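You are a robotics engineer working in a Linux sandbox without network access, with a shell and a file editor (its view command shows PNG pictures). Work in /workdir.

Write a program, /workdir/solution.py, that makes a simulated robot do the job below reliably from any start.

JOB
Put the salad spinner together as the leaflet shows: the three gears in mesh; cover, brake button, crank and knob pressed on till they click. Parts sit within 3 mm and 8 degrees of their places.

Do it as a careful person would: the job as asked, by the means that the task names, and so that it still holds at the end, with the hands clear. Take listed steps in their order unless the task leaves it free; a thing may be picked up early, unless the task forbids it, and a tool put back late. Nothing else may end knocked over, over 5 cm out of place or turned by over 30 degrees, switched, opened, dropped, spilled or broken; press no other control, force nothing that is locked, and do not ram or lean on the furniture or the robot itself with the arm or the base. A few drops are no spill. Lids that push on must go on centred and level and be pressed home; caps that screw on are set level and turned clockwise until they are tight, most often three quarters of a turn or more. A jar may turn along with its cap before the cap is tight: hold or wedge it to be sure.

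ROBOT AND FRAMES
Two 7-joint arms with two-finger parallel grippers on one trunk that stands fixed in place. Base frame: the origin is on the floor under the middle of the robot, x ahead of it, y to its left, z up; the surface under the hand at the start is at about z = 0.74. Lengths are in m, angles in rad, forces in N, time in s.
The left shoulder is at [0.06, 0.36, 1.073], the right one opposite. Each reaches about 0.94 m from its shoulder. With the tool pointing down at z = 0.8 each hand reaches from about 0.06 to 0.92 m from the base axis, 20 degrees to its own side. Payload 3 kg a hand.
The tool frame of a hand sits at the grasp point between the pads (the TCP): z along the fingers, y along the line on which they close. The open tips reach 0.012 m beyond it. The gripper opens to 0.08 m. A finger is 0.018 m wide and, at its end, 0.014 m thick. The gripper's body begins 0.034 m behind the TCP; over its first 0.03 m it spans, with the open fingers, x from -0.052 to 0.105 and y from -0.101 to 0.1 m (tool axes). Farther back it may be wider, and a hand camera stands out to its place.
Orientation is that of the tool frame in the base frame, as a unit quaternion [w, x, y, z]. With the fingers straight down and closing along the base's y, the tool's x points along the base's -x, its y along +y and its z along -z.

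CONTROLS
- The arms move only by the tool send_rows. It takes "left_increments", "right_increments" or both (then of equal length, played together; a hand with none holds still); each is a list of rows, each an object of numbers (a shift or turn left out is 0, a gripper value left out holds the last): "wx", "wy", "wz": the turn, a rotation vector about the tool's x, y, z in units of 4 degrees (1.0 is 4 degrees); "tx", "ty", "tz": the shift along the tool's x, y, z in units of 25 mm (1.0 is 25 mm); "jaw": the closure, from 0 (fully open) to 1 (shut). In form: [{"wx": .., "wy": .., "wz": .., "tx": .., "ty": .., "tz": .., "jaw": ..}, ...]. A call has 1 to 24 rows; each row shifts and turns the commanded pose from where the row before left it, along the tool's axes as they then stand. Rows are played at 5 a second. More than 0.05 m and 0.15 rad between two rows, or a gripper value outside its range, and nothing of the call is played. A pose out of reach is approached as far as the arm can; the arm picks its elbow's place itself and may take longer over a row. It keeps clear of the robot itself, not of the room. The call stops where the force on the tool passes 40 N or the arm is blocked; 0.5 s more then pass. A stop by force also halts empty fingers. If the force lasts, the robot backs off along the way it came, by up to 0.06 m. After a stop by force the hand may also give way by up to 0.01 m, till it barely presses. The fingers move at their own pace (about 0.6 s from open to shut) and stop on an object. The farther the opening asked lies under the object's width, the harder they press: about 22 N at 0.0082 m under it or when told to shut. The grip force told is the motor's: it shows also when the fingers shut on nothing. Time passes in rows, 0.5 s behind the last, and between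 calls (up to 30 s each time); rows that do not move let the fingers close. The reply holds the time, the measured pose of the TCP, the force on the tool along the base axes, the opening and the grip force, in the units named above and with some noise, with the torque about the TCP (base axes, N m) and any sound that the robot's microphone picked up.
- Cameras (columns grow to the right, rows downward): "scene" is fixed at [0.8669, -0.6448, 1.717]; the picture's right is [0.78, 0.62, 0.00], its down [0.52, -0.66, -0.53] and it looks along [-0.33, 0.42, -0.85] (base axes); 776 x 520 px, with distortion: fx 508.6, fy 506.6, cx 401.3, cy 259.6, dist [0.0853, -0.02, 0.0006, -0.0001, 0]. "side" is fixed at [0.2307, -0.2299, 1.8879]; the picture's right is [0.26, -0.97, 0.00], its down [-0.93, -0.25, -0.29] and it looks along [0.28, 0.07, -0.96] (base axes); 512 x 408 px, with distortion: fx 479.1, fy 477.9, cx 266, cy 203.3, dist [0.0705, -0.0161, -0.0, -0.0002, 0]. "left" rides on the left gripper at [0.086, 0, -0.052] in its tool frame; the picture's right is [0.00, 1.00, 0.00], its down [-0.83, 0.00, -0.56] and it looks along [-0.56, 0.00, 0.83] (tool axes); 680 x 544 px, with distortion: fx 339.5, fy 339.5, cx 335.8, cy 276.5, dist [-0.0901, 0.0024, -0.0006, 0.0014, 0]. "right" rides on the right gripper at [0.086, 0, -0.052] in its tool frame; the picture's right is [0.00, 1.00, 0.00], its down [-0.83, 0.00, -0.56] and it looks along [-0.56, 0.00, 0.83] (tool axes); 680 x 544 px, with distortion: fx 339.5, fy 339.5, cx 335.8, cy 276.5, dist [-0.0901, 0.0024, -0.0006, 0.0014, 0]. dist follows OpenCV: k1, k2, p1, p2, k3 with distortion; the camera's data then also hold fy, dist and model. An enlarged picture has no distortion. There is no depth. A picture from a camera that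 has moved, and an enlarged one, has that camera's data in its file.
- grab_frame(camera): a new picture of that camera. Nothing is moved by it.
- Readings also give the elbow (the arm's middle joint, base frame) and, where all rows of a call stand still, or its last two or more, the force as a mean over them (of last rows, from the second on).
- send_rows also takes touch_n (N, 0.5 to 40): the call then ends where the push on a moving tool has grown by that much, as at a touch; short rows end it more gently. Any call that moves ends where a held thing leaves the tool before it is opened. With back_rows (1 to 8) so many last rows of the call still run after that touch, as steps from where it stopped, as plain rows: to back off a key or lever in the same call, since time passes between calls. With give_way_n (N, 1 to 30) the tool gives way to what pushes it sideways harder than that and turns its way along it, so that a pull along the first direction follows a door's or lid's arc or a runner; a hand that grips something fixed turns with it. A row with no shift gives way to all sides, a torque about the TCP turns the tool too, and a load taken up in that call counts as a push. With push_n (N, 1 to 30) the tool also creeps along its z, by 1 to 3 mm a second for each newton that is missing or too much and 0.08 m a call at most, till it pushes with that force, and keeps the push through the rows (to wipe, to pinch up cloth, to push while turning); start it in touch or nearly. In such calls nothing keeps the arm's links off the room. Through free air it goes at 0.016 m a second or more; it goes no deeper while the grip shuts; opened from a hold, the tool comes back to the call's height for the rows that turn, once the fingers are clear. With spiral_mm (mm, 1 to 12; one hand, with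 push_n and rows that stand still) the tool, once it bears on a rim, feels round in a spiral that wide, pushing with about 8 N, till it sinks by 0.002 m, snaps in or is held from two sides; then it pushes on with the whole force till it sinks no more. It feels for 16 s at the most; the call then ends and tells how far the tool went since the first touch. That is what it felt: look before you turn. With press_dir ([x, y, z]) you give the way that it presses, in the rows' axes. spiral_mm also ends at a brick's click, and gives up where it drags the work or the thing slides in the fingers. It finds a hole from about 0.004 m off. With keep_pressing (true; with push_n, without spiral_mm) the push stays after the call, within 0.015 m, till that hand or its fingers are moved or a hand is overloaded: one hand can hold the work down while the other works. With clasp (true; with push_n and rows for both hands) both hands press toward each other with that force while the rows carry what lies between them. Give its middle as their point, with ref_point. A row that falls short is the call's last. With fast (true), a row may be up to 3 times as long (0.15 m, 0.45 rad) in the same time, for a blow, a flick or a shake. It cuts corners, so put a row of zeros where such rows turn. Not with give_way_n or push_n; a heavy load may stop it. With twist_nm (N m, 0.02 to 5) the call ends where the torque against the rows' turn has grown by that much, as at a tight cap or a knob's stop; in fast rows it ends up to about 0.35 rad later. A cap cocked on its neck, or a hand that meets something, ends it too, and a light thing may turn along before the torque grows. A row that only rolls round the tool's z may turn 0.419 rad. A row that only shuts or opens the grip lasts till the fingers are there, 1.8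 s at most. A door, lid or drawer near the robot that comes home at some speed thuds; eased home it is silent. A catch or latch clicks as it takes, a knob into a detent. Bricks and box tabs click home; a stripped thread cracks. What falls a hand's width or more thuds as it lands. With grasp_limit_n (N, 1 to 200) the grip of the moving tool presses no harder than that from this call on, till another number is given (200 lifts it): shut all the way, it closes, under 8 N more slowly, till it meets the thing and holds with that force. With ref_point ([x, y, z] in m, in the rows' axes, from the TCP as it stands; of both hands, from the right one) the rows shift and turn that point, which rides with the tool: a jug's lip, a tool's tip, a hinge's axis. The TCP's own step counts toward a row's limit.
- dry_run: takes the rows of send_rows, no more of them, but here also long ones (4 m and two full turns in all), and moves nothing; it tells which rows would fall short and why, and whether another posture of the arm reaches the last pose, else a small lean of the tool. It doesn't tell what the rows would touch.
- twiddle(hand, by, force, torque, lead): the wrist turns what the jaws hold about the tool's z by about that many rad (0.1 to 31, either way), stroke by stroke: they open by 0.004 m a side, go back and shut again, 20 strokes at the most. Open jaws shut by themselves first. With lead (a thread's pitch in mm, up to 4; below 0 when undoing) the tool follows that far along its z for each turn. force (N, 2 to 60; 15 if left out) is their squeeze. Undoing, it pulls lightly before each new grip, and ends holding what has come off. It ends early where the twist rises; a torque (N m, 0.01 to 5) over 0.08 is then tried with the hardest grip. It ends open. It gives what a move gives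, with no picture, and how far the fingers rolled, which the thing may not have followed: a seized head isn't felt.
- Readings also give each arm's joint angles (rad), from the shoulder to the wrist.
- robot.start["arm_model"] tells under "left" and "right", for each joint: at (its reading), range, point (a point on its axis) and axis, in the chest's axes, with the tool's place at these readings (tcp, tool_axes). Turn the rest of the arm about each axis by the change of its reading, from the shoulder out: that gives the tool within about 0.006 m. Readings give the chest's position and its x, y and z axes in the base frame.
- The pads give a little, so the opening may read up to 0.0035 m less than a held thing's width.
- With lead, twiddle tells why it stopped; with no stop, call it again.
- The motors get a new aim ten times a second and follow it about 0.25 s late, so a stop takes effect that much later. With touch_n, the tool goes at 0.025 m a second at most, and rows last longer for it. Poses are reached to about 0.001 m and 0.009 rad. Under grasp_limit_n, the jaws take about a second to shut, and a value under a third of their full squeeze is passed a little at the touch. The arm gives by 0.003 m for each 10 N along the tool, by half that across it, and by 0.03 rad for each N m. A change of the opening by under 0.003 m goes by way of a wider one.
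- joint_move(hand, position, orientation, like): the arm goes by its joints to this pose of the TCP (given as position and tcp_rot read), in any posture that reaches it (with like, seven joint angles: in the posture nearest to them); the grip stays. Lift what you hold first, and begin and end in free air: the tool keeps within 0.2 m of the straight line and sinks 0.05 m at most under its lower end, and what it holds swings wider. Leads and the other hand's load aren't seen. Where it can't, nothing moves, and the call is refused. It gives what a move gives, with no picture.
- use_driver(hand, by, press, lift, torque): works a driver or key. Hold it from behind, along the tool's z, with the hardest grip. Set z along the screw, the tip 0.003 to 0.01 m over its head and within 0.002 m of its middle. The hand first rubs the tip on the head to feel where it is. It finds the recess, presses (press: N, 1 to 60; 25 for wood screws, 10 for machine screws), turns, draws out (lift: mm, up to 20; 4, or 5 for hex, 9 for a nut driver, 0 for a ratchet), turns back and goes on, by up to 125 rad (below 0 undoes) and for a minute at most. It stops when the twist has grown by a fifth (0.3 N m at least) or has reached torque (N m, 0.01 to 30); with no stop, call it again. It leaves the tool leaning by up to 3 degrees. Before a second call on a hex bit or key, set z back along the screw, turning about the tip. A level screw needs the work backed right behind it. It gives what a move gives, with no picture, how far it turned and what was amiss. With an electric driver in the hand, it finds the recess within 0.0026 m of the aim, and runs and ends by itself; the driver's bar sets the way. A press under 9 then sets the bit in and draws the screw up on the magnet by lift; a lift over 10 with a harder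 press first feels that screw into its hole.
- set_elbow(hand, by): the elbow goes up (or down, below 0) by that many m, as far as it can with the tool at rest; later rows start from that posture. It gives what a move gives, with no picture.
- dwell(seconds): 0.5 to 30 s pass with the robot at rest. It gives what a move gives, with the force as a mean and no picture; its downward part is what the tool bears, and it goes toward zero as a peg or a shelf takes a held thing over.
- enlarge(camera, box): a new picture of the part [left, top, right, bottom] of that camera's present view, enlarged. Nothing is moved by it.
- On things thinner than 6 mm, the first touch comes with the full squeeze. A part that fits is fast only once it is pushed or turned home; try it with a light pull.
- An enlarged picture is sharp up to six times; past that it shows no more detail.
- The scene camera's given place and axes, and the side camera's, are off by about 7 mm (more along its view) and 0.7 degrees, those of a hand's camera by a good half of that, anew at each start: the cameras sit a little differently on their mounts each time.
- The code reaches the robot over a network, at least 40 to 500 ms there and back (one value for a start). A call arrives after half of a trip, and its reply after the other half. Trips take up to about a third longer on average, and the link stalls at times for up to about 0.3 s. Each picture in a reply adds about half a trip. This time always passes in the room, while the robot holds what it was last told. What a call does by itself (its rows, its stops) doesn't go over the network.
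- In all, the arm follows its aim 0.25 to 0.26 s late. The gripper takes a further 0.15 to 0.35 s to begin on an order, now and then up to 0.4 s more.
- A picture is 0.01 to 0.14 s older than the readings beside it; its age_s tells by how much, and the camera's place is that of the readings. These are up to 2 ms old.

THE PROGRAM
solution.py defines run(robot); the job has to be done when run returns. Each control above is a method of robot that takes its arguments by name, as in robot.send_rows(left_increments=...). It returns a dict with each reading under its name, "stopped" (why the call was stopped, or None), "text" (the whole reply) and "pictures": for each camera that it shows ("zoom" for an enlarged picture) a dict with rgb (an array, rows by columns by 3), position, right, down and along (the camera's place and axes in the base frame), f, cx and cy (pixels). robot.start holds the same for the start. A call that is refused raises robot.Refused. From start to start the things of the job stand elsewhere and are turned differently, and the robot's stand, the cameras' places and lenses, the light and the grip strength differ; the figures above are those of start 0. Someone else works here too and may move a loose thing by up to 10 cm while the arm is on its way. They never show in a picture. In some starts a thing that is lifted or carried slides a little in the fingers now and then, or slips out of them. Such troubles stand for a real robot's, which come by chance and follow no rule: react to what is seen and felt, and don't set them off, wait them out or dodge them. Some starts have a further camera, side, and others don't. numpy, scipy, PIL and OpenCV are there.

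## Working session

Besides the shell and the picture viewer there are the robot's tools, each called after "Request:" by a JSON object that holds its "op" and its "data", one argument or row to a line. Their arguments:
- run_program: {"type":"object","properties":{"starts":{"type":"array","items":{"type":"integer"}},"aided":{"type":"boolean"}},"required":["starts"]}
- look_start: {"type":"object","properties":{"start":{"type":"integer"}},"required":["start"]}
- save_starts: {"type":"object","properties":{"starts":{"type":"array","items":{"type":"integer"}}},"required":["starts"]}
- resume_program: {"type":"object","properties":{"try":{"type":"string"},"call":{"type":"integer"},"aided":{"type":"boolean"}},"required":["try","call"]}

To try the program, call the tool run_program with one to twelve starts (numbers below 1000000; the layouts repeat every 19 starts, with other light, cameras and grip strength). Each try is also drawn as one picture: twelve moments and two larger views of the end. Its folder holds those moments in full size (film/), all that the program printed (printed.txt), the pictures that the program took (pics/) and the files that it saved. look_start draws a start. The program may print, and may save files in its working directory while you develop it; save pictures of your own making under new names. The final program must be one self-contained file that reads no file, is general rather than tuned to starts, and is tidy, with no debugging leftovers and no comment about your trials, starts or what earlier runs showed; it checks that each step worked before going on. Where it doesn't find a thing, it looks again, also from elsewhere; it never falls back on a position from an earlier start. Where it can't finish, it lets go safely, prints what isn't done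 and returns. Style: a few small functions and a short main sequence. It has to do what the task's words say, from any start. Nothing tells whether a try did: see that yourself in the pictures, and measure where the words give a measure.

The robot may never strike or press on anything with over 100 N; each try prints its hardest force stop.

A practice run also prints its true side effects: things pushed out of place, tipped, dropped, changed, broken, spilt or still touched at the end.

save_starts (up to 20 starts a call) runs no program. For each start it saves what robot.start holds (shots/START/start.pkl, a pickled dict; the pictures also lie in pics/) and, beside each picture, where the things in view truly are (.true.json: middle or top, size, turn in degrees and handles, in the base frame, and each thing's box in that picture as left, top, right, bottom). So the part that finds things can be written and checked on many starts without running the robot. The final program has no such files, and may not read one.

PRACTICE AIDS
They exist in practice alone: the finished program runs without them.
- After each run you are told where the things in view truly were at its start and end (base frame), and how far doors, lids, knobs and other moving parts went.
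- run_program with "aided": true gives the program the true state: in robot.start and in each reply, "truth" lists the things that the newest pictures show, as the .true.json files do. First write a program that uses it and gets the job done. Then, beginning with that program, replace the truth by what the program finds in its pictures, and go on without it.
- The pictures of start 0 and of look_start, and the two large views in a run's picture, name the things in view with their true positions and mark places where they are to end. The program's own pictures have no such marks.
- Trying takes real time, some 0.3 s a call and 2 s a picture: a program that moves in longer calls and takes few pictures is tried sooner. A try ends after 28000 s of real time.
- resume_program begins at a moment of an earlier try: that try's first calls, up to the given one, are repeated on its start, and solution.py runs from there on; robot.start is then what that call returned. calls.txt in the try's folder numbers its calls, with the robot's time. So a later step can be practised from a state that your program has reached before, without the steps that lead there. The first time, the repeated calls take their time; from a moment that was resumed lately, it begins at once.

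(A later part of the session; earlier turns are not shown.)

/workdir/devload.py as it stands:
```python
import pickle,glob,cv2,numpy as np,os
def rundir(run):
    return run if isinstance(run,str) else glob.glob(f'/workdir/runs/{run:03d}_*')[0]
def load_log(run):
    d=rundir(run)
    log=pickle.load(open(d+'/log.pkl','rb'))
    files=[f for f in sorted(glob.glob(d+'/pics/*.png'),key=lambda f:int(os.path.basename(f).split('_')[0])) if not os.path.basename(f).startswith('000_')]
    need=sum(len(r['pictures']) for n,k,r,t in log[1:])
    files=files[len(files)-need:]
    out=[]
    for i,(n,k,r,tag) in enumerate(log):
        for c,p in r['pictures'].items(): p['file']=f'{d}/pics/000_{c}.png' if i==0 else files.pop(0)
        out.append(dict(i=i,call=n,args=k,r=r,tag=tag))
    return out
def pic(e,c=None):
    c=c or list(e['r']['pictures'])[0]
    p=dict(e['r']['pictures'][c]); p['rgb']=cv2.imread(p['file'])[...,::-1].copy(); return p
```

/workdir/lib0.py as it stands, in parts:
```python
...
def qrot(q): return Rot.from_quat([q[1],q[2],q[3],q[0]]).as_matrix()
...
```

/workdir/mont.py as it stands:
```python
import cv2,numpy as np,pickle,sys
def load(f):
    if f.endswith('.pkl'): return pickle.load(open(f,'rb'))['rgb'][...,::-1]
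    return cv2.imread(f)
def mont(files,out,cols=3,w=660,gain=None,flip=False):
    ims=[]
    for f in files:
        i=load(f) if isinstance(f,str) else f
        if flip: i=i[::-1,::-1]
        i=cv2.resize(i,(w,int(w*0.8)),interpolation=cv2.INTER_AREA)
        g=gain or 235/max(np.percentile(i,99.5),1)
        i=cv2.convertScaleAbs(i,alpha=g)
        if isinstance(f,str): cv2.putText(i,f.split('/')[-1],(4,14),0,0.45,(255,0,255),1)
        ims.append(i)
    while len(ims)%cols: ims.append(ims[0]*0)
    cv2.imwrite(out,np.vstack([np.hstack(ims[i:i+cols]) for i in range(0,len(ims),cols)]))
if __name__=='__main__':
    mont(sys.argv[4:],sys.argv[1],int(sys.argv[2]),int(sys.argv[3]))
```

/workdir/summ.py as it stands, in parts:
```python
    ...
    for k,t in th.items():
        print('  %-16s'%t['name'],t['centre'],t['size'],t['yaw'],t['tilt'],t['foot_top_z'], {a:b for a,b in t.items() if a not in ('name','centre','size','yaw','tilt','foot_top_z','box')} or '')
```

View /workdir/v/a.png

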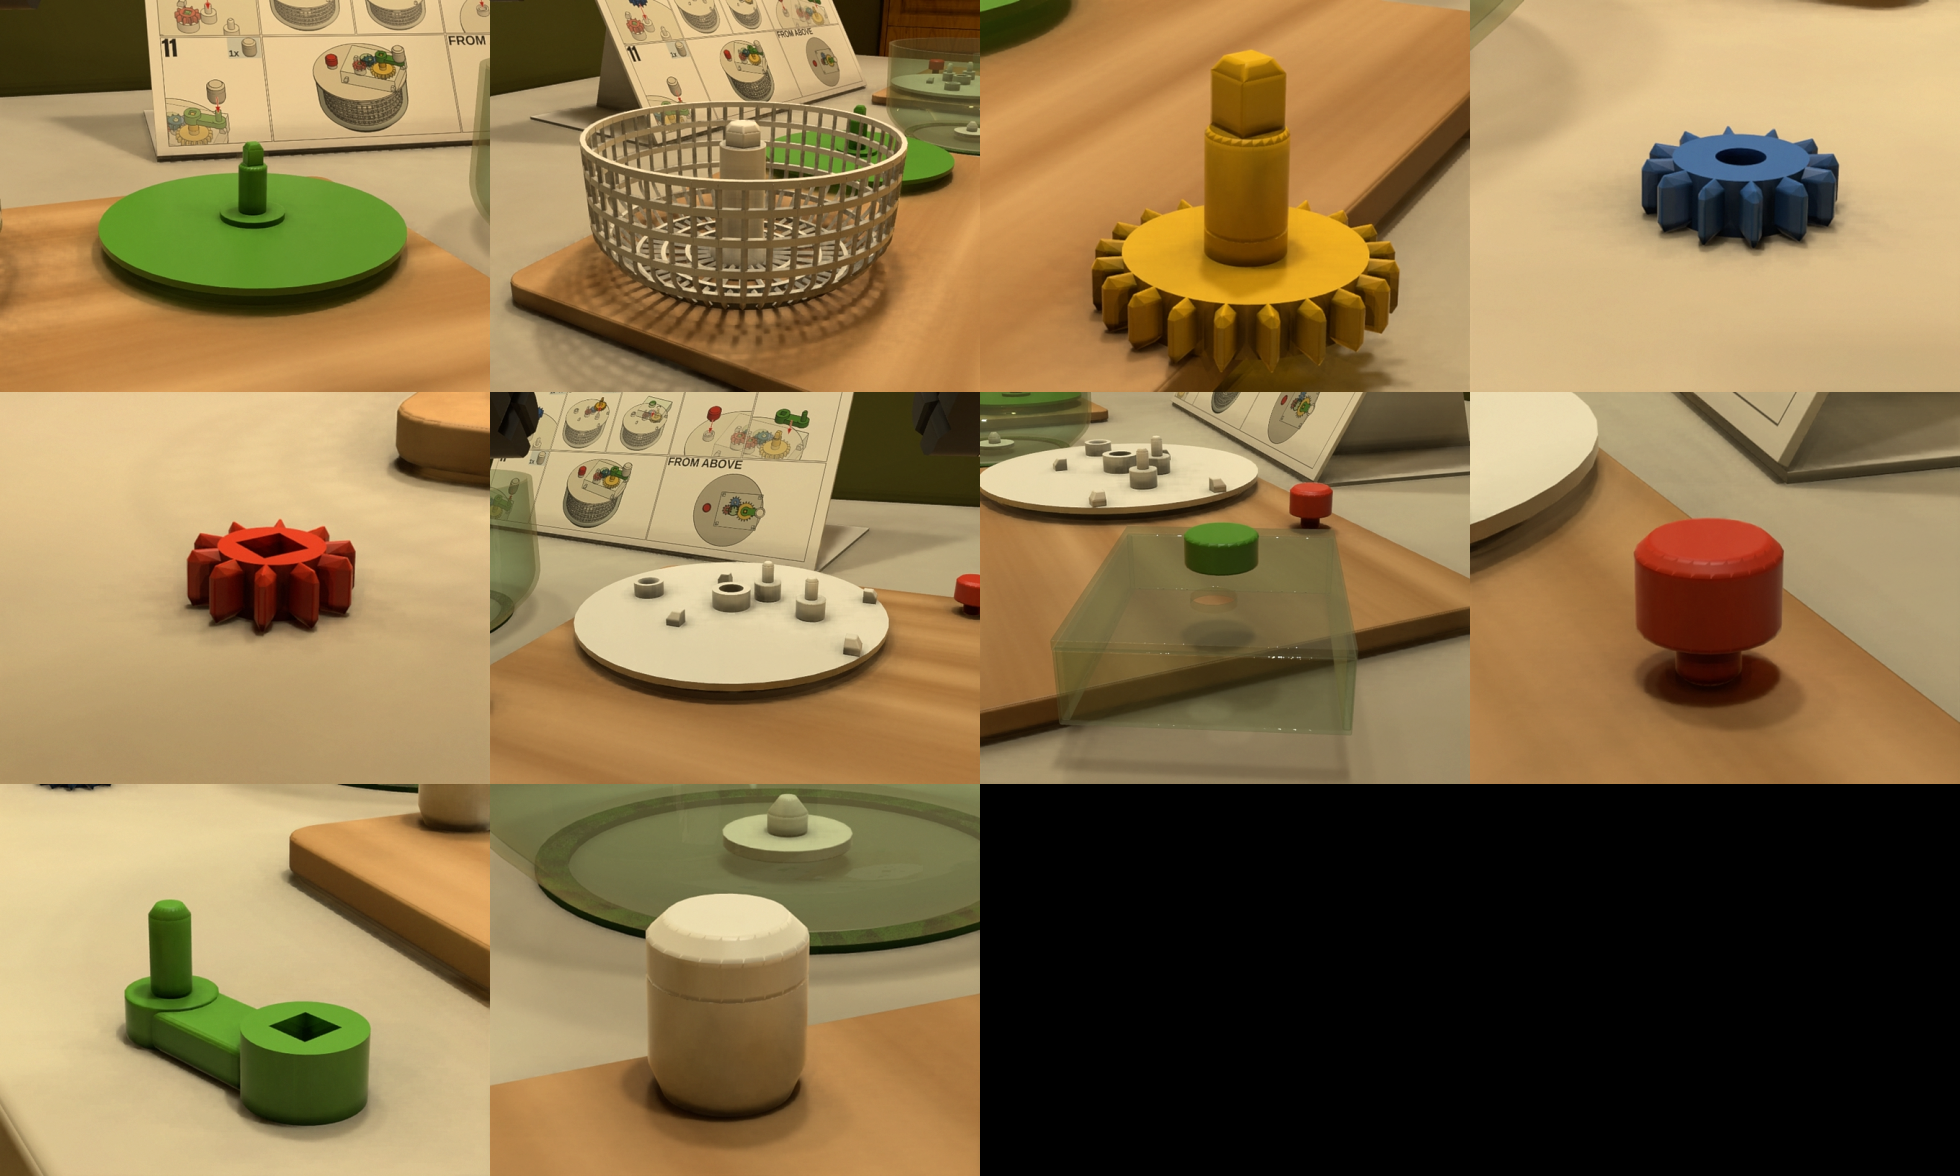

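```bash
mkdir -p /workdir/src; cd /workdir; cat > src/a_geometry.py <<'E'
"""Assembles the salad spinner in the leaflet's order.

Every part is described by a small solid model. The hand cameras find a part by fitting the model's
edges to enlarged pictures: on the table, again in the fingers, and once more in its place.
Poses are 4 x 4 matrices in the base frame; a part's origin is the middle of its foot, z up.
"""
import itertools

import cv2
import numpy as np
from scipy.spatial.transform import Rotation

MM = 0.001
DEG = np.pi / 180
UP = np.array([0.0, 0.0, 1.0])


# ---------------------------------------------------------------- poses

def pose(shift=(0, 0, 0), turn=(0, 0, 0)):
    """The pose with this shift and this rotation vector."""
    T = np.eye(4)
    T[:3, :3] = cv2.Rodrigues(np.array(turn, float))[0]
    T[:3, 3] = shift
    return T


def spin(angle):
    return pose(turn=(0, 0, angle))


def rise(height):
    return pose((0, 0, height))


def inv(T):
    out = np.eye(4)
    out[:3, :3] = T[:3, :3].T
    out[:3, 3] = -T[:3, :3].T @ T[:3, 3]
    return out


def apply(T, points):
    return np.asarray(points, float) @ T[:3, :3].T + T[:3, 3]


def unit(v):
    return v / np.maximum(np.linalg.norm(v, axis=-1, keepdims=True), 1e-12)


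def turn_of(T):
    return Rotation.from_matrix(T[:3, :3]).as_rotvec()


def yaw_of(T):
    return np.arctan2(T[1, 0] - T[0, 1], T[0, 0] + T[1, 1])


def angle_between(a, b):
    return np.arccos(np.clip(unit(a) @ unit(b), -1, 1))


def tilt_of(T):
    return angle_between(T[:3, 2], UP)


def distance(A, B):
    return np.linalg.norm(A[:3, 3] - B[:3, 3])


def wrap(angle, period=2 * np.pi):
    return (angle + period / 2) % period - period / 2


E
cat > src/b_shape.py <<'E'
# ---------------------------------------------------------------- solid models

def loft(outlines, heights, at=(0, 0), turn=0.0):
    """A convex solid from outlines (mm, anticlockwise) stacked at these heights."""
    rings = [np.c_[np.array(o, float), np.full(len(o), z)] for o, z in zip(outlines, heights)]
    return apply(pose((*at, 0), (0, 0, turn)), rings) * MM


def lathe(profile, at=(0, 0), sides=40):
    """A round or regular solid from (height, radius to the flats) pairs."""
    a = (np.arange(sides) + 0.5) * 2 * np.pi / sides
    ring = np.c_[np.cos(a), np.sin(a)] / np.cos(np.pi / sides) ** (1 if sides < 9 else 0.33)
    return loft([ring * r for _, r in profile], [z for z, _ in profile], at)


def block(x0, x1, y0, y1, z0, z1):
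    return loft([[(x0, y0), (x1, y0), (x1, y1), (x0, y1)]] * 2, (z0, z1))


def edges_of(solid):
    """Every edge of a solid as (one end, other end, normal of one face, normal of the other)."""
    ahead = np.roll(solid, -1, 1)
    if len(solid) == 1:
        up = np.broadcast_to(UP, solid.shape)
        return np.stack([solid, ahead, up, unit(np.cross(UP, ahead - solid)) * 1e-3 + up * 1e-3], 2).reshape(-1, 4, 3)
    sides = unit(np.cross(ahead[1:] - solid[:-1], solid[1:] - ahead[:-1]))
    cap = np.broadcast_to(UP, (1, *solid.shape[1:]))
    level = np.stack([solid, ahead, np.concatenate([-cap, sides]), np.concatenate([sides, cap])], 2)
    steep = np.stack([solid[:-1], solid[1:], np.roll(sides, 1, 1), sides], 2)
    return np.concatenate([level.reshape(-1, 4, 3), steep.reshape(-1, 4, 3)])


class Shape:
    """Convex solids, plus lines (rims of holes, wires) and clear solids, which hide nothing."""

    def __init__(self, solids, lines=(), clear=(), step=1.0):
        self.solids = list(solids)
        self.bodies = self.solids + list(clear)
        groups = [edges_of(s) for s in (*self.bodies, *lines)]
        edges = np.concatenate(groups)
        glass = np.concatenate([np.full(len(g), i >= len(self.solids)) for i, g in enumerate(groups)])
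        length = np.linalg.norm(edges[:, 1] - edges[:, 0], axis=1)
        count = np.maximum(np.rint(length / (step * MM)), length > 0.1 * MM).astype(int)
        self.index = np.repeat(np.arange(len(edges)), count)
        self.share = np.concatenate([(np.arange(n) + 0.5) / max(n, 1) for n in count])[:, None]
        e = edges[self.index]
        self.points = e[:, 0] + self.share * (e[:, 1] - e[:, 0])
        self.tangents = unit(e[:, 1] - e[:, 0])
        self.normals = e[:, 2:]
        self.crease = (e[:, 2] * e[:, 3]).sum(1) < np.cos(25 * DEG)
        self.glass = glass[self.index]
        self.hulls = [self.hull(s) for s in self.solids]
        corners = np.concatenate([s.reshape(-1, 3) for s in self.bodies])
        self.middle = (corners.min(0) + corners.max(0)) / 2
        self.radius = np.linalg.norm(corners - self.middle, axis=1).max()
        self.corners = corners

    @staticmethod
    def hull(solid):
        corners = solid.reshape(-1, 3)
        normals = np.unique(edges_of(solid)[:, 2:].reshape(-1, 3).round(4), axis=0)
        middle = (corners.min(0) + corners.max(0)) / 2
        reach = np.linalg.norm(corners - middle, axis=1).max()
        return normals, (corners @ normals.T).max(0) - 0.12 * MM, middle, reach

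    def hides(self, points, eye):
        """Which points cannot be seen from the eye (all in the shape's frame)."""
        rays = eye - points
        way = unit(rays)
        hidden = np.zeros(len(points), bool)
        for normals, offsets, middle, reach in self.hulls:
            near = np.flatnonzero(~hidden & (np.linalg.norm(np.cross(middle - points, way), axis=1) < reach))
            slope = rays[near] @ normals.T
            cut = (offsets - points[near] @ normals.T) / np.where(np.abs(slope) < 1e-9, 1e-9, slope)
            enter = np.where(slope <= -1e-9, cut, 0).max(1, initial=0)
            hidden[near] = enter < np.where(slope > -1e-9, cut, 1).min(1, initial=1)
        return hidden

    def seen(self, eye):
        """Indices of the edge points that show from the eye, and whether each lies on an outline."""
        facing = np.einsum('nkj,nj->nk', self.normals, eye - self.points) > 0
        outline = facing[:, 0] != facing[:, 1]
        shown = np.flatnonzero(outline | self.crease & (facing[:, 0] | self.glass))
        shown = shown[~self.hides(self.points[shown], eye)]
        return shown, outline[shown]


E
cat > dims.py <<'E'
# dev: parametric models for the dimension fit
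def tooth_ring(n,d):
    r0,r1,r2,w0,w1,w2,zc,zt=[d[k] for k in 'r0 r1 r2 w0 w1 w2 zc zt'.split()]
    full=[(r0-.3,-w0),(r1,-w1),(r2,-w2),(r2,w2),(r1,w1),(r0-.3,w0)]
    rt=r2-d['back']; e=d['e']
    ridge=[(r0-.3,-e),((r0+rt)/2,-e),(rt,-e),(rt,e),((r0+rt)/2,e),(r0-.3,e)]
    return [loft([ridge,full,full,ridge],(9-zt,9-zc,zc,zt),turn=d['ph']+2*np.pi*k/n) for k in range(n)]
P={}
P['lid']=dict(z0=9,z1=12,rb=11,zb=22,rh=7,ix=16,iy=19,lx=47,ly=0,rp=7.5,zp=22,rq=3.1,zq=29.5,rt=1.6,zt=32,sx=-54,rs=9,zs=19,rsh=5.4,cx0=-17.5,cx1=74,cy=35,cw=4,cz0=16,cz=20,ct=2.5,co=1,R=87)
def m_lid(d):
    g=type('g',(),d)
    S=[lathe([(g.z0,g.R),(g.z1,g.R)],sides=96),lathe([(g.z1,g.rb),(g.zb,g.rb)]),lathe([(g.z1,g.rs),(g.zs,g.rs)],(g.sx,0))]
    for at in ((g.ix,g.iy),(g.lx,g.ly)):
        S+=[lathe([(g.z1,g.rp),(g.zp,g.rp)],at,32),lathe([(g.zp,g.rq),(g.zq,g.rq),(g.zt,g.rt)],at,20)]
    sq=np.array([(-1,-1),(1,-1),(1,1),(-1,1)])
    for x,sx in ((g.cx0,1),(g.cx1,-1)):
        for sy in (1,-1):
            S.append(loft([sq*g.cw,sq*g.cw,sq*g.ct+np.array([sx,-sy])*g.co],(g.z1,g.cz0,g.cz),(x,sy*g.cy)))
    return S,[lathe([(g.zb,g.rh)]),lathe([(g.zs,g.rsh)],(g.sx,0))],[],2.0
P['disc']=dict(z0=10,z1=13,R=68.5,rh=14.5,zh=16,rs=6.2,zs=35,zs2=36,rs2=5.4,w=3.4,zw=43,wt=2,zt=46)
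def m_disc(d):
    g=type('g',(),d)
    return [lathe([(g.z0,g.R),(g.z1,g.R)],sides=96),lathe([(g.z1,g.rh),(g.zh,g.rh)]),lathe([(g.zh,g.rs),(g.zs,g.rs),(g.zs2,g.rs2)],sides=24),lathe([(g.zs2,g.w),(g.zw,g.w),(g.zt,g.wt)],sides=4)],[],[],1.5
P['bowl']=dict(R=84.5,Ri=82,H=88,f0=50,f1=58,zf=2,rp=15,zp0=5,zp=8,rq=4.5,zq=13,rt=2,zt=17)
def m_bowl(d):
    g=type('g',(),d)
    return [lathe([(g.zp0,g.rp),(g.zp,g.rp)]),lathe([(g.zp,g.rq),(g.zq,g.rq),(g.zt,g.rt)],sides=20)],[lathe([(g.H,g.R)],sides=96),lathe([(g.H,g.Ri)],sides=96),lathe([(g.zf,g.f0)],sides=64),lathe([(g.zf,g.f1)],sides=64)],[],2.5
P['basket']=dict(R=73.5,Ri=71,H=66,rp=9.5,zp0=8,zp=58,w=6.3,zw=65,wt=4.5,zt=68)
def m_basket(d):
    g=type('g',(),d)
    return [lathe([(g.zp0,g.rp),(g.zp,g.rp)]),loft([lathe([(0,r)],sides=6)[0,:,:2]/MM for r in (g.w,g.w,g.wt)],(g.zp,g.zw,g.zt),turn=d.get('ph',0))],[lathe([(g.H,g.R)],sides=96),lathe([(g.H,g.Ri)],sides=96)],[],2.0
P['small']=dict(r0=8.2,r1=11,r2=13,w0=1.45,w1=1.3,w2=.5,zc=7,zt=9,back=1.5,e=.15,ph=0,h=3.9,H=9)
def m_small(d): return [lathe([(0,d['r0']),(d['H'],d['r0'])]),*tooth_ring(10,d)],[lathe([(d['H'],d['h'])],sides=4)],[],.8
P['idler']=dict(r0=10.4,r1=13,r2=15,w0=1.45,w1=1.3,w2=.5,zc=7,zt=9,back=1.5,e=.15,ph=0,h=3.8,H=9)
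def m_idler(d): return [lathe([(0,d['r0']),(d['H'],d['r0'])]),*tooth_ring(12,d)],[lathe([(d['H'],d['h'])],sides=24)],[],.8
P['large']=dict(r0=19,r1=21.5,r2=23.6,w0=1.45,w1=1.3,w2=.5,zc=7,zt=9,back=1.5,e=.15,ph=0,H=9,rs=6.2,zs=28,zs2=29,rs2=5.4,w=3.9,zw=37.5,wt=2.4,zT=40)
def m_large(d):
    g=type('g',(),d)
    return [lathe([(0,g.r0),(g.H,g.r0)],sides=60),*tooth_ring(20,d),lathe([(g.H,g.rs),(g.zs,g.rs),(g.zs2,g.rs2)],sides=24),lathe([(g.zs2,g.w),(g.zw,g.w),(g.zT,g.wt)],sides=4)],[],[],1.0
P['cover']=dict(a=52.5,b=41.5,H=28,gx=-12,gy=0,rg=11,zg=37,rg2=10,zt=38,hx=18.5,rh=7)
def m_cover(d):
    g=type('g',(),d)
    return [lathe([(g.H,g.rg),(g.zg,g.rg),(g.zt,g.rg2)],(g.gx,g.gy))],[lathe([(g.H,g.rh)],(g.hx,0),24)],[block(-g.a,g.a,-g.b,g.b,0,g.H)],2.0
P['button']=dict(rs=4.8,z0=8,R=11,z1=20,rt=9,H=22,rs0=3.8,zs=1.5)
def m_button(d):
    g=type('g',(),d)
    return [lathe([(0,g.rs0),(g.zs,g.rs),(g.z0,g.rs)],sides=24),lathe([(g.z0,g.R),(g.z1,g.R),(g.H,g.rt)])],[],[],.8
P['knob']=dict(r0=10,z0=4,R=12,z1=25,rt=9,H=28,zl=18)
def m_knob(d):
    g=type('g',(),d)
    return [lathe([(0,g.r0),(g.z0,g.R),(g.z1,g.R),(g.H,g.rt)])],[],[],.8
P['crank']=dict(R=11,H=12,h=4.35,L=36,re=9,ze=9,w=7.5,z0=1,z1=8,rp=3.9,zp=24,rt=2.4,zt=26)
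def m_crank(d):
    g=type('g',(),d)
    return [lathe([(0,g.R),(g.H,g.R)]),block(0,g.L,-g.w,g.w,g.z0,g.z1),lathe([(0,g.re),(g.ze,g.re)],(g.L,0),32),lathe([(g.ze,g.rp),(g.zp,g.rp),(g.zt,g.rt)],(g.L,0),20)],[lathe([(g.H,g.h)],sides=4)],[],1.0
NAMES={'lid':'spinner lid','disc':'drive disc','bowl':'spinner bowl','basket':'spinner basket','small':'small gear','idler':'idler gear','large':'large gear','cover':'gear cover','button':'brake button','knob':'spinner knob','crank':'spinner crank'}
E
cat > src/c_fit.py <<'E'
# ---------------------------------------------------------------- pictures and edge fitting

class View:
    """A picture with its camera; the camera's mount is corrected by the arm's calibration."""

    def __init__(self, picture, mount):
        self.rgb = np.ascontiguousarray(picture['rgb'])
        self.f, self.centre = picture['f'], np.array([picture['cx'], picture['cy']])
        if 'dist' in picture:
            K = np.array([[self.f, 0, self.centre[0]], [0, picture['fy'], self.centre[1]], [0, 0, 1]])
            even = np.array([K[0], [0, self.f, self.centre[1]], K[2]])
            self.rgb = cv2.undistort(self.rgb, K, np.array(picture['dist'], float), None, even)
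        self.told = np.eye(4)
        self.told[:3] = np.column_stack([picture[k] for k in ('right', 'down', 'along', 'position')])
        self.told[:3, :3] = Rotation.from_matrix(self.told[:3, :3]).as_matrix()
        self.T = self.told @ mount
        self.size = np.array(self.rgb.shape[1::-1])
        self.image = np.log(cv2.GaussianBlur(self.rgb.astype(np.float32), (0, 0), 1.0) + 20)
        self.covers = []

    def project(self, points):
        local = apply(inv(self.T), points)
        return self.centre + self.f * local[..., :2] / np.maximum(local[..., 2:], 1e-3)

    def ray(self, pixels):
        flat = (np.asarray(pixels, float) - self.centre) / self.f
        return np.concatenate([flat, np.ones_like(flat[..., :1])], -1) @ self.T[:3, :3].T

    def on_plane(self, pixels, height):
        rays = self.ray(pixels)
        return self.T[:3, 3] + rays * (height - self.T[2, 3]) / np.minimum(rays[..., 2:], -1e-3)

    def inside(self, pixels, margin=3):
        return ((pixels > margin) & (pixels < self.size - 1 - margin)).all(-1)

    def scale(self, point):
        """Pixels to a metre at this point."""
        return self.f / apply(inv(self.T), point)[..., 2]

    def visible(self, points):
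        shown = self.inside(self.project(points))
        for shape, T in self.covers:
            shown[shown] = ~shape.hides(apply(inv(T), points[shown]), apply(inv(T), self.T[:3, 3]))
        return shown


def sample(image, pixels):
    pixels = pixels.astype(np.float32)
    return cv2.remap(image, pixels[..., 0], pixels[..., 1], cv2.INTER_LINEAR, borderMode=cv2.BORDER_REPLICATE)


def model_edges(shape, T, view):
    """The shape's visible edge points: indices, places, pixels and normals in the picture."""
    index, _ = shape.seen(apply(inv(T), view.T[:3, 3]))
    points = apply(T, shape.points[index])
    pixels = view.project(points)
    along = view.project(points + shape.tangents[index] @ T[:3, :3].T * 1e-4) - pixels
    keep = view.visible(points) & (np.linalg.norm(along, axis=1) > 0.25e-4 * view.scale(points))
    return index[keep], points[keep], pixels[keep], unit(along[keep])[:, ::-1] * (1, -1)


def nearest_edges(view, pixels, normals, spread):
    """For each pixel, how far along its normal the likeliest picture edge lies, and how clear it is."""
    steps = np.arange(-int(2.5 * spread) - 3, int(2.5 * spread) + 4)
    line = pixels[:, None] + steps[:, None] * normals[:, None]
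    beside = normals[:, None, ::-1] * (1.5, -1.5)
    profile = sum(sample(view.image, line + k * beside) for k in (-1, 0, 1)) / 3
    slope = np.linalg.norm(profile[:, 2:] - profile[:, :-2], axis=2) / 2
    before, here, after = slope[:, :-2], slope[:, 1:-1], slope[:, 2:]
    clear = np.where((here >= before) & (here > after), here ** 2 / (here ** 2 + 0.025 ** 2), 0)
    best = np.argmax(clear * here ** 0.25 * np.exp(-0.5 * (steps[2:-2] / spread) ** 2), 1)
    pick = np.arange(len(pixels)), best
    bend = np.minimum(before[pick] - 2 * here[pick] + after[pick], -1e-6)
    return steps[2:-2][best] + np.clip((before[pick] - after[pick]) / (2 * bend), -0.5, 0.5), clear[pick]


def pixel_motion(view, points, normals):
    """How a shift of each point moves its pixel along the normal."""
    local = apply(inv(view.T), points)
    flat = local[:, :2] / local[:, 2:]
    return np.c_[normals, -(normals * flat).sum(1)] * (view.f / local[:, 2:]) @ view.T[:3, :3].T


E
cat > dimfit.py <<'E'
import sys,pickle,os
for f in ('a_geometry','b_shape','c_fit'): exec(open(f'/workdir/src/{f}.py').read())
exec(open('/workdir/dims.py').read())
from devload import *
from mont import mont
np.set_printoptions(precision=2,suppress=True,linewidth=200)
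def shape_of(n,d):
    S,L,C,step=globals()['m_'+n](d); return Shape(S,L,C,step)
def pts_of(n,d,sh):
    S,L,C,step=globals()['m_'+n](d)
    e=np.concatenate([edges_of(s) for s in (*S,*C,*L)])[sh.index]
    return e[:,0]+sh.share*(e[:,1]-e[:,0])
def overlay(view,items):
    im=view.rgb[...,::-1].copy(); im=cv2.convertScaleAbs(im,alpha=235/np.percentile(im,99.5))
    for sh,T in items:
        for u in model_edges(sh,T,view)[2]: cv2.circle(im,tuple(np.rint(u*8).astype(int)),7,(255,0,255),-1,cv2.LINE_AA,3)
    return im
def joint(objs,mounts,spreads,free_mount,free_dims,fix=(),quiet=False):
    # objs: list of dict(n,T,views=[(side,view)]); dims in P
    sides=list(mounts)
    for sp in spreads:
        names=sorted({o['n'] for o in objs}); shapes={n:shape_of(n,P[n]) for n in names}
        keys=[(n,k) for n in names for k in P[n] if free_dims and k not in fix and (n,k) not in fix]
        D={}
        for n,k in keys:
            d=dict(P[n]); h=1e-3 if k=='ph' else .02; d[k]+=h; D[n,k]=(pts_of(n,d,shapes[n])-shapes[n].points)/h
        N=6*len(objs)+6*len(sides)+len(keys); H=np.zeros((N,N)); b=np.zeros(N); res=[]
        for i,o in enumerate(objs):
            sh=shapes[o['n']]; T=o['T']
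            for side,v in o['views']:
                v.T=v.told@mounts[side]
                idx,pts,uv,nr=model_edges(sh,T,v)
                s=max(1.2,sp*MM*v.scale(T[:3,3]))
                off,cl=nearest_edges(v,uv,nr,s); w=cl/(1+(off/(.6*s))**2)**2
                G=pixel_motion(v,pts,nr); J=np.zeros((len(pts),N))
                J[:,6*i:6*i+6]=np.c_[G,np.cross(pts-T[:3,3],G)]
                j=6*len(objs)+6*sides.index(side); Gc=G@v.T[:3,:3]
                if free_mount: J[:,j:j+6]=-np.c_[Gc,np.cross(apply(inv(v.T),pts),Gc)]
                for q,(n,k) in enumerate(keys):
                    if n==o['n']: J[:,6*len(objs)+6*len(sides)+q]=((D[n,k][idx]@T[:3,:3].T)*G).sum(1)
                H+=J.T@(J*w[:,None]); b+=J.T@(w*off); res.append((o['n'],side,round(float(np.median(np.abs(off[cl>.5])))/v.scale(T[:3,3])*1000,3),round(float((cl*(np.abs(off)<1.5)).mean()),2)))
        prior=np.r_[np.tile([1/.003**2]*3+[1/.002**2]*2+[1/.05**2],len(objs)),np.tile([1/.004**2]*3+[1/.01**2]*3,len(sides)),[100 if k=='ph' else 4. for n,k in keys]]
        for i,o in enumerate(objs):
            if o.get('z') is not None: H[6*i+2,6*i+2]+=1e12; b[6*i+2]+=1e12*(o['z']-o['T'][2,3])
            if o.get('flat'):
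                t=np.cross(o['T'][:3,2],UP)
                for a in (0,1): H[6*i+3+a,6*i+3+a]+=1e10; b[6*i+3+a]+=1e10*t[a]
        x=np.linalg.solve(H+np.diag(prior),b)
        for i,o in enumerate(objs):
            T=o['T'].copy(); T[:3,:3]=pose(turn=x[6*i+3:6*i+6])[:3,:3]@T[:3,:3]; T[:3,3]+=x[6*i:6*i+3]; o['T']=T
        for k,s in enumerate(sides):
            j=6*len(objs)+6*k; mounts[s]=mounts[s]@pose(x[j:j+3],x[j+3:j+6])
        for q,(n,k) in enumerate(keys): P[n][k]+=x[6*len(objs)+6*len(sides)+q]
    if not quiet:
        for s in sides: print(s,mounts[s][:3,3]*1000,turn_of(mounts[s])/DEG)
        for o in objs: print(o['n'],o['T'][:3,3]*1000,round(yaw_of(o['T'])/DEG,2),round(tilt_of(o['T'])/DEG,2))
        print([tuple(map(str,r)) for r in res])
    return res
def objects(run,names):
    A=load_log(run); tr={t['name']:t for t in A[0]['r']['truth']}; objs=[]
    for n in names:
        t=tr[NAMES[n]]; T=pose((*t['centre'][:2],t['foot_top_z'][0]),(0,0,t['yaw']*DEG))
        if n=='crank': T=T@pose((-.017,0,0))
        objs.append(dict(n=n,T=T,z=T[2,3],flat=True,views=[(e['args']['camera'],View(pic(e),np.eye(4))) for e in A if e['tag']==NAMES[n]]))
    return objs
E
cat > t1.py <<'E'
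exec(open('dimfit.py').read())
objs=objects(5,['lid','disc'])
M={'left':np.eye(4),'right':np.eye(4)}
joint(objs,M,[6,5,4,3,3,2,2,1.5],True,False)
joint(objs,M,[1.5,1,1,.7,.7,.5,.5,.4,.4,.3,.3,.3],True,True)
for n in ('lid','disc'): print(n,{k:round(float(v),2) for k,v in P[n].items()})
pickle.dump((M,P),open('M5.pkl','wb'))
mont([overlay(v,[(shape_of(o['n'],P[o['n']]),o['T'])]) for o in objs for s,v in [o['views'][k] for k in (0,4,8 if o['n']=='lid' else 5)]],'v/a.png',3,660)
E
time python3 t1.py
```

```text
left [ 3.52 -0.18 -5.35] [ 0.05  0.25 -0.22]
right [-2.1   1.61 -1.25] [-0.5   0.2   0.02]
lid [ 678.54 -245.08  752.  ] -90.98 0.0
disc [683.84 140.24 752.  ] -93.83 0.0
[('lid', 'left', '0.492', '0.69'), ('lid', 'left', '0.501', '0.61'), ('lid', 'left', '0.48', '0.61'), ('lid', 'right', '0.469', '0.62'), ('lid', 'right', '0.298', '0.7'), ('lid', 'right', '0.313', '0.78'), ('lid', 'right', '0.547', '0.55'), ('lid', 'right', '0.414', '0.64'), ('lid', 'right', '0.663', '0.45'), ('disc', 'left', '0.748', '0.33'), ('disc', 'left', '0.212', '0.76'), ('disc', 'left', '0.446', '0.57'), ('disc', 'left', '0.19', '0.85'), ('disc', 'left', '0.309', '0.73'), ('disc', 'left', '0.651', '0.33'), ('disc', 'right', '0.283', '0.81'), ('disc', 'right', '0.598', '0.41'), ('disc', 'right', '0.361', '0.65')]
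left [ 2.73 -1.89 -3.1 ] [-0.01  0.46 -0.26]
right [-2.38  3.75  1.65] [0.18 0.31 0.14]
lid [ 678.37 -244.87  752.  ] -90.98 0.0
disc [683.98 140.42 752.  ] -91.76 0.0
[('lid', 'left', '0.108', '0.91'), ('lid', 'left', '0.139', '0.92'), ('lid', 'left', '0.507', '0.58'), ('lid', 'right', '0.276', '0.85'), ('lid', 'right', '0.13', '0.89'), ('lid', 'right', '0.105', '0.91'), ('lid', 'right', '0.235', '0.84'), ('lid', 'right', '0.289', '0.81'), ('lid', 'right', '0.121', '0.88'), ('disc', 'left', '0.073', '0.93'), ('disc', 'left', '0.236', '0.84'), ('disc', 'left', '0.529', '0.47'), ('disc', 'left', '0.153', '0.89'), ('disc', 'left', '0.248', '0.84'), ('disc', 'left', '0.098', '0.92'), ('disc', 'right', '0.247', '0.88'), ('disc', 'right', '0.475', '0.5'), ('disc', 'right', '0.458', '0.53')]
lid {'z0': 9.61, 'z1': 9.69, 'rb': 10.93, 'zb': 20.16, 'rh': 6.67, 'ix': 15.83, 'iy': 18.9, 'lx': 45.82, 'ly': -0.03, 'rp': 7.83, 'zp': 20.16, 'rq': 3.39, 'zq': 28.3, 'rt': 1.93, 'zt': 31.33, 'sx': -53.62, 'rs': 8.87, 'zs': 18.0, 'rsh': 6.1, 'cx0': -17.68, 'cx1': 73.37, 'cy': 34.51, 'cw': 3.63, 'cz0': 13.13, 'cz': 16.92, 'ct': 2.58, 'co': 1.26, 'R': 86.46}
disc {'z0': 7.98, 'z1': 10.97, 'R': 68.48, 'rh': 14.48, 'zh': 13.63, 'rs': 6.27, 'zs': 35.18, 'zs2': 34.73, 'rs2': 5.34, 'w': 3.51, 'zw': 42.63, 'wt': 1.78, 'zt': 45.81}
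real	0m3.094s
user	0m4.508s
sys	0m0.172s
```

View /workdir/v/a.png

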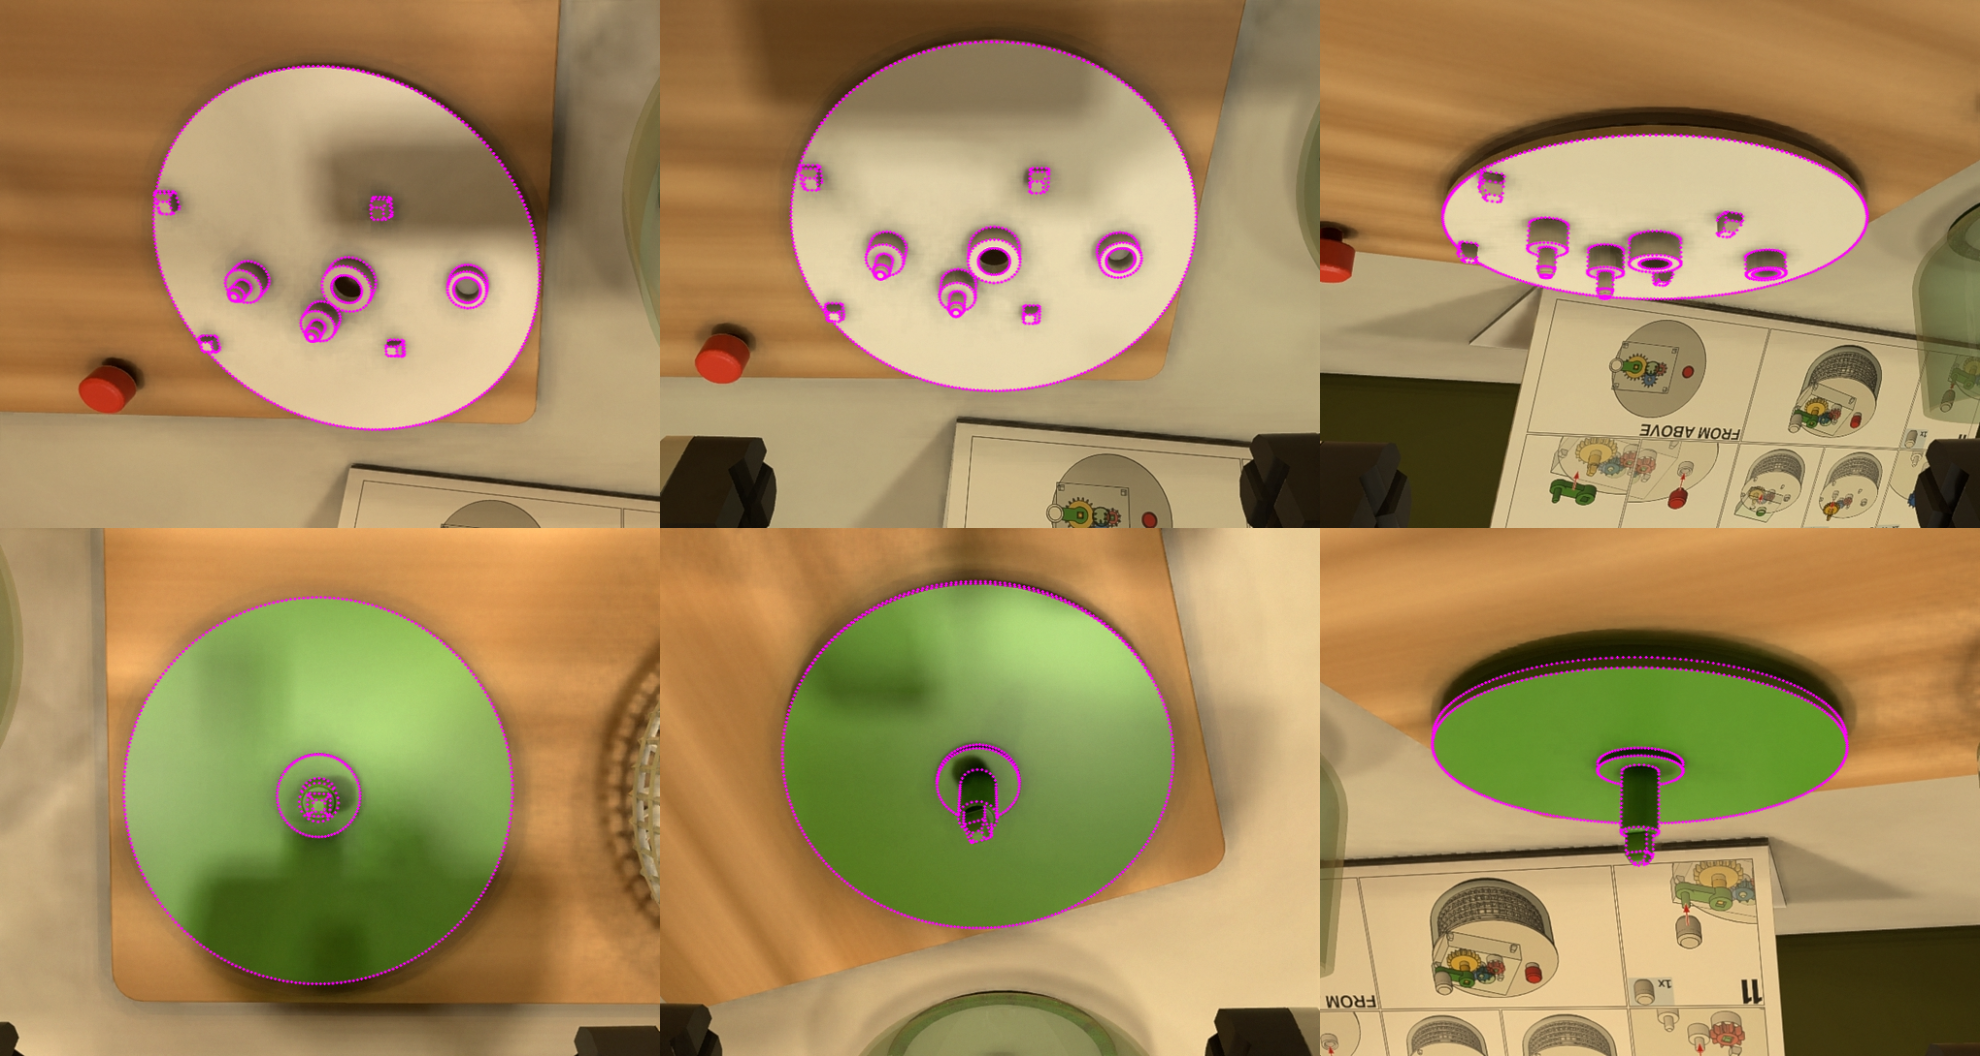

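```bash
cd /workdir; cat > t2.py <<'E'
exec(open('dimfit.py').read())
from lib0 import qrot
M0,P0=pickle.load(open('M5.pkl','rb'))
P['lid'].update(P0['lid']); P['disc'].update(P0['disc']); P['lid']['z0']=6.7; P['disc'].update(zs=34,zs2=35)
A=load_log(5)
NOM=np.eye(4); NOM[:3,:3]=Rotation.from_matrix(np.array([[0,1,0],[-.827,0,-.5622],[-.5622,0,.827]]).T).as_matrix(); NOM[:3,3]=[.086,0,-.052]
for mode in ('cam','tcp','tcp-pos'):
    objs=objects(5,['lid','disc'])
    for o in objs:
        es=[e for e in A if e['tag']==NAMES[o['n']]]
        for e,(s,v) in zip(es,o['views']):
            r=A[e['i']-1]['r']; T=np.eye(4); T[:3,:3]=qrot(r[s+'_tcp_rot']); T[:3,3]=r[s+'_position']
            if mode=='tcp': v.told=T@NOM
            if mode=='tcp-pos':
                T[:3,:3]=(v.told@inv(NOM))[:3,:3]; v.told=T@NOM
        o['z']=None; o['flat']=False
    M={k:v.copy() for k,v in M0.items()}
    joint(objs,M,[1.5,1,1,.7,.7],True,False,quiet=True)
    print(mode); res=joint(objs,M,[.7,.7,.5,.5,.5,.4,.4,.4,.4,.4],True,True,fix=('z0',('lid','z1'),('disc','z1')))
    print(np.mean([r[2] for r in res]))
    if mode=='cam':
      for o in objs:
        for s,v in o['views']:
            q=dict(n=o['n'],T=o['T'].copy(),views=[(s,v)],flat=True)
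            r=joint([q],dict(M),[.7,.5,.4,.3,.3],False,False,quiet=True)
            print(o['n'],s,(q['T'][:3,3]-o['T'][:3,3])@v.T[:3,:3]*1000,(q['T'][:3,3]-o['T'][:3,3])*1000,r[0][2:],v.T[:3,2],round(v.f))
E
python3 t2.py | cut -c1-260
```

```text
cam
left [ 2.19 -2.41 -3.98] [-0.11  0.63 -0.32]
right [-1.77  3.97  1.12] [0.22 0.2  0.14]
lid [ 678.38 -244.76  751.94] -90.96 0.1
disc [683.93 140.71 751.9 ] -91.42 0.15
[('lid', 'left', '0.128', '0.9'), ('lid', 'left', '0.14', '0.89'), ('lid', 'left', '0.651', '0.46'), ('lid', 'right', '0.286', '0.85'), ('lid', 'right', '0.12', '0.9'), ('lid', 'right', '0.102', '0.88'), ('lid', 'right', '0.14', '0.9'), ('lid', 'right', '0.159
0.24461111111111114
lid left [-0.13 -0.    0.16] [ 0.09 -0.13 -0.13] (np.float64(0.106), 0.91) [ 0.57  0.01 -0.82] 620
lid left [-0.05 -0.01  0.1 ] [ 0.03 -0.06 -0.09] (np.float64(0.112), 0.9) [ 0.55 -0.14 -0.83] 647
lid left [ 0.76  0.61 -0.16] [ 0.76 -0.36  0.52] (np.float64(0.147), 0.88) [ 0.01 -0.65 -0.76] 622
lid right [-0.13 -0.29 -0.39] [-0.32 -0.13  0.36] (np.float64(0.112), 0.87) [ 0.09 -0.   -1.  ] 627
lid right [ 0.07 -0.02 -0.2 ] [-0.13  0.07  0.16] (np.float64(0.1), 0.9) [ 0.56  0.   -0.83] 624
lid right [-0.    0.07  0.11] [ 0.06  0.1  -0.04] (np.float64(0.101), 0.88) [ 0.32  0.56 -0.77] 635
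lid right [-0.13 -0.04 -0.6 ] [-0.32  0.3   0.44] (np.float64(0.08), 0.9) [ 0.33 -0.56 -0.76] 634
lid right [-0.15  0.    0.13] [ 0.12  0.11 -0.11] (np.float64(0.095), 0.86) [-0.18  0.47 -0.87] 572
lid right [ 0.02 -0.04 -0.03] [-0.04  0.   -0.03] (np.float64(0.157), 0.87) [ 0.88  0.33 -0.34] 678
disc left [ 0.03 -0.   -0.18] [-0.02  0.03  0.18] (np.float64(0.052), 0.9) [ 0.09  0.01 -1.  ] 746
disc left [-0.2  -0.25 -0.19] [-0.31 -0.21  0.02] (np.float64(0.122), 0.82) [ 0.56  0.01 -0.83] 746
disc left [ 0.05 -0.07  0.39] [ 0.05  0.2  -0.35] (np.float64(0.436), 0.53) [ 0.31  0.56 -0.77] 740
disc left [0.12 0.33 0.06] [ 0.25 -0.19  0.16] (np.float64(0.127), 0.88) [ 0.33 -0.55 -0.76] 754
disc left [0.51 0.22 0.18] [ 0.39 -0.44 -0.04] (np.float64(0.142), 0.84) [-0.16 -0.48 -0.86] 675
disc left [-0.13 -0.02 -0.37] [-0.38 -0.01  0.11] (np.float64(0.092), 0.89) [ 0.89 -0.32 -0.34] 811
disc right [0.11 0.05 0.07] [ 0.09  0.11 -0.03] (np.float64(0.077), 0.89) [ 0.56  0.   -0.83] 768
disc right [ 0.66 -0.12  0.45] [-0.2   0.65 -0.44] (np.float64(0.117), 0.84) [ 0.49  0.28 -0.83] 747
disc right [ 0.17  0.39 -0.62] [-0.17 -0.1   0.72] (np.float64(0.236), 0.76) [-0.01  0.64 -0.77] 746
tcp
left [ 3.98 -3.36 -4.01] [-0.17  0.11 -0.35]
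right [-0.35  3.27 -0.09] [ 0.11 -0.13  0.4 ]
lid [ 678.78 -245.37  751.63] -91.19 0.1
disc [684.02 140.91 751.62] -92.05 0.02
[('lid', 'left', '0.115', '0.91'), ('lid', 'left', '0.123', '0.91'), ('lid', 'left', '0.113', '0.87'), ('lid', 'right', '0.375', '0.82'), ('lid', 'right', '0.224', '0.87'), ('lid', 'right', '0.09', '0.89'), ('lid', 'right', '0.137', '0.89'), ('lid', 'right', '
0.1335
tcp-pos
left [ 3.76 -3.27 -3.99] [-0.18  0.15 -0.41]
right [-0.51  3.53 -0.23] [ 0.15 -0.05  0.32]
lid [ 678.67 -245.55  751.8 ] -91.18 0.14
disc [684.02 140.57 751.92] -91.52 0.12
[('lid', 'left', '0.108', '0.91'), ('lid', 'left', '0.116', '0.91'), ('lid', 'left', '0.198', '0.87'), ('lid', 'right', '0.111', '0.87'), ('lid', 'right', '0.14', '0.89'), ('lid', 'right', '0.1', '0.89'), ('lid', 'right', '0.134', '0.89'), ('lid', 'right', '0.
0.11244444444444444
```

```bash
cd /workdir; cat > t2.py <<'E'
exec(open('dimfit.py').read())
from lib0 import qrot
M0,P0=pickle.load(open('M5.pkl','rb'))
P['lid'].update(P0['lid']); P['disc'].update(P0['disc']); P['lid']['z0']=6.7; P['disc'].update(zs=34,zs2=35)
A=load_log(5)
NOM=np.eye(4); NOM[:3,:3]=Rotation.from_matrix(np.array([[0,1,0],[-.827,0,-.5622],[-.5622,0,.827]]).T).as_matrix(); NOM[:3,3]=[.086,0,-.052]
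for mode in ('cam','tcp-pos'):
    objs0=objects(5,['lid','disc']); objs=[]
    for o in objs0:
        es=[e for e in A if e['tag']==NAMES[o['n']]]
        for e,(s,v) in zip(es,o['views']):
            r=A[e['i']-1]['r']; T=np.eye(4); T[:3,:3]=qrot(r[s+'_tcp_rot']); T[:3,3]=r[s+'_position']
            if mode=='tcp-pos':
                T[:3,:3]=(v.told@inv(NOM))[:3,:3]; v.told=T@NOM
        for side in ('left','right'):
            objs.append(dict(n=o['n'],T=o['T'].copy(),views=[x for x in o['views'] if x[0]==side]))
    M={k:v.copy() for k,v in M0.items()}
    joint(objs,M,[1.5,1,1,.7,.7],True,False,quiet=True)
    print(mode); res=joint(objs,M,[.7,.7,.5,.5,.5,.4,.4,.4,.4,.4],True,True,fix=('z0',('lid','z1'),('disc','z1')))
    print(np.mean([r[2] for r in res]))
    for o in objs:
        for s,v in o['views']:
            q=dict(n=o['n'],T=o['T'].copy(),views=[(s,v)])
            r=joint([q],dict(M),[.7,.5,.4,.3,.3],False,False,quiet=True)
            print(o['n'],s,(q['T'][:3,3]-o['T'][:3,3])@v.T[:3,:3]*1000,r[0][2])
# all pictures: camera-derived tcp minus reading
rows=[]
for e in A:
    if e['tag']:
        s=e['args']['camera']; r=A[e['i']-1]['r']; v=View(pic(e),np.eye(4)); T=v.told@inv(NOM)
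        rows.append((s,np.array(r[s+'_position']),T[:3,:3],(T[:3,3]-r[s+'_position'])*1000,Rotation.from_matrix(T[:3,:3]@qrot(r[s+'_tcp_rot']).T).as_rotvec()*1000))
for side in ('left','right'):
    X=[];y=[]
    for s,p,R,d,w in rows:
        if s==side:
            K=np.cross(np.eye(3),p-[.55,0,.9]).T
            X.append(np.c_[np.eye(3),K,R]); y.append(d)
    X=np.concatenate(X); y=np.concatenate(y); c=np.linalg.lstsq(X,y,rcond=None)[0]
    print(side,c,(y-X@c).std(),np.mean([w for s,p,R,d,w in rows if s==side],0),np.std([w for s,p,R,d,w in rows if s==side],0))
E
python3 t2.py | cut -c1-200 | grep -v "^\[("
```

```text
cam
left [ 4.15 -1.8  -4.91] [-0.02  0.07 -0.28]
right [-0.66  4.27 -1.07] [ 0.24 -0.01  0.42]
lid [ 678.42 -246.26  751.36] -91.31 0.17
lid [ 678.3  -244.67  752.15] -91.27 0.09
disc [683.87 139.89 751.89] -91.9 0.07
disc [683.37 141.39 752.44] -88.57 0.12
0.11366666666666668
lid left [-0.12 -0.05  0.12] 0.099
lid left [ 0.11 -0.07  0.24] 0.097
lid left [ 0.03  0.05 -0.22] 0.083
lid right [-0.11 -0.04 -0.13] 0.09
lid right [ 0.1   0.04 -0.03] 0.092
lid right [0.01 0.05 0.12] 0.085
lid right [ 0.02  0.06 -0.32] 0.07
lid right [ 0.03 -0.04  0.04] 0.096
lid right [-0.03 -0.08  0.13] 0.112
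disc left [0.12 0.23 0.2 ] 0.054
disc left [-0.05 -0.02  0.23] 0.061
disc left [-0.01 -0.21  0.19] 0.047
disc left [-0.06  0.03 -0.07] 0.047
disc left [-0.07 -0.16 -0.12] 0.07
disc left [ 0.    0.06 -0.17] 0.039
disc right [-0.06  0.07 -0.1 ] 0.058
disc right [ 0.07 -0.11 -0.01] 0.058
disc right [-0.07  0.04 -0.14] 0.049
tcp-pos
left [ 4.19 -3.09 -3.83] [-0.15  0.04 -0.35]
right [-0.83  3.61  0.02] [0.17 0.01 0.29]
lid [ 678.43 -245.45  752.22] -91.27 0.14
lid [ 678.73 -245.53  751.81] -91.14 0.12
disc [684.03 140.53 751.98] -92.2 0.14
disc [684.05 140.5  752.13] -88.52 0.14
0.10400000000000001
lid left [ 0.   -0.04  0.06] 0.097
lid left [ 0.05 -0.01  0.02] 0.098
lid left [-0.    0.02  0.29] 0.088
lid right [-0.04 -0.1   0.04] 0.094
lid right [-0.06  0.13  0.07] 0.094
lid right [-0.05  0.03 -0.21] 0.087
lid right [ 0.09  0.04 -0.25] 0.075
lid right [0.05 0.02 0.19] 0.096
lid right [ 0.16 -0.09 -0.07] 0.113
disc left [-0.05 -0.03 -0.34] 0.051
disc left [-0.03  0.03  0.1 ] 0.063
disc left [-0.04 -0.02  0.09] 0.047
disc left [ 0.12  0.03 -0.04] 0.048
disc left [-0.24  0.05 -0.01] 0.068
disc left [ 0.12 -0.06  0.2 ] 0.041
disc right [ 0.01 -0.08  0.09] 0.06
disc right [-0.07 -0.    0.02] 0.06
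disc right [-0.01  0.03  0.17] 0.051
left [-0.1  -0.55 -0.54  0.39  0.92  0.19  0.46 -0.08  0.05] 0.15751835496520397 [-1.1   0.14 -0.98] [0.68 0.82 0.86]
right [-0.47  0.84  0.38 -0.24 -0.12  0.14  0.4  -0.07  0.02] 0.15556749786439014 [-0.95  0.01 -0.82] [0.88 0.76 0.72]
```

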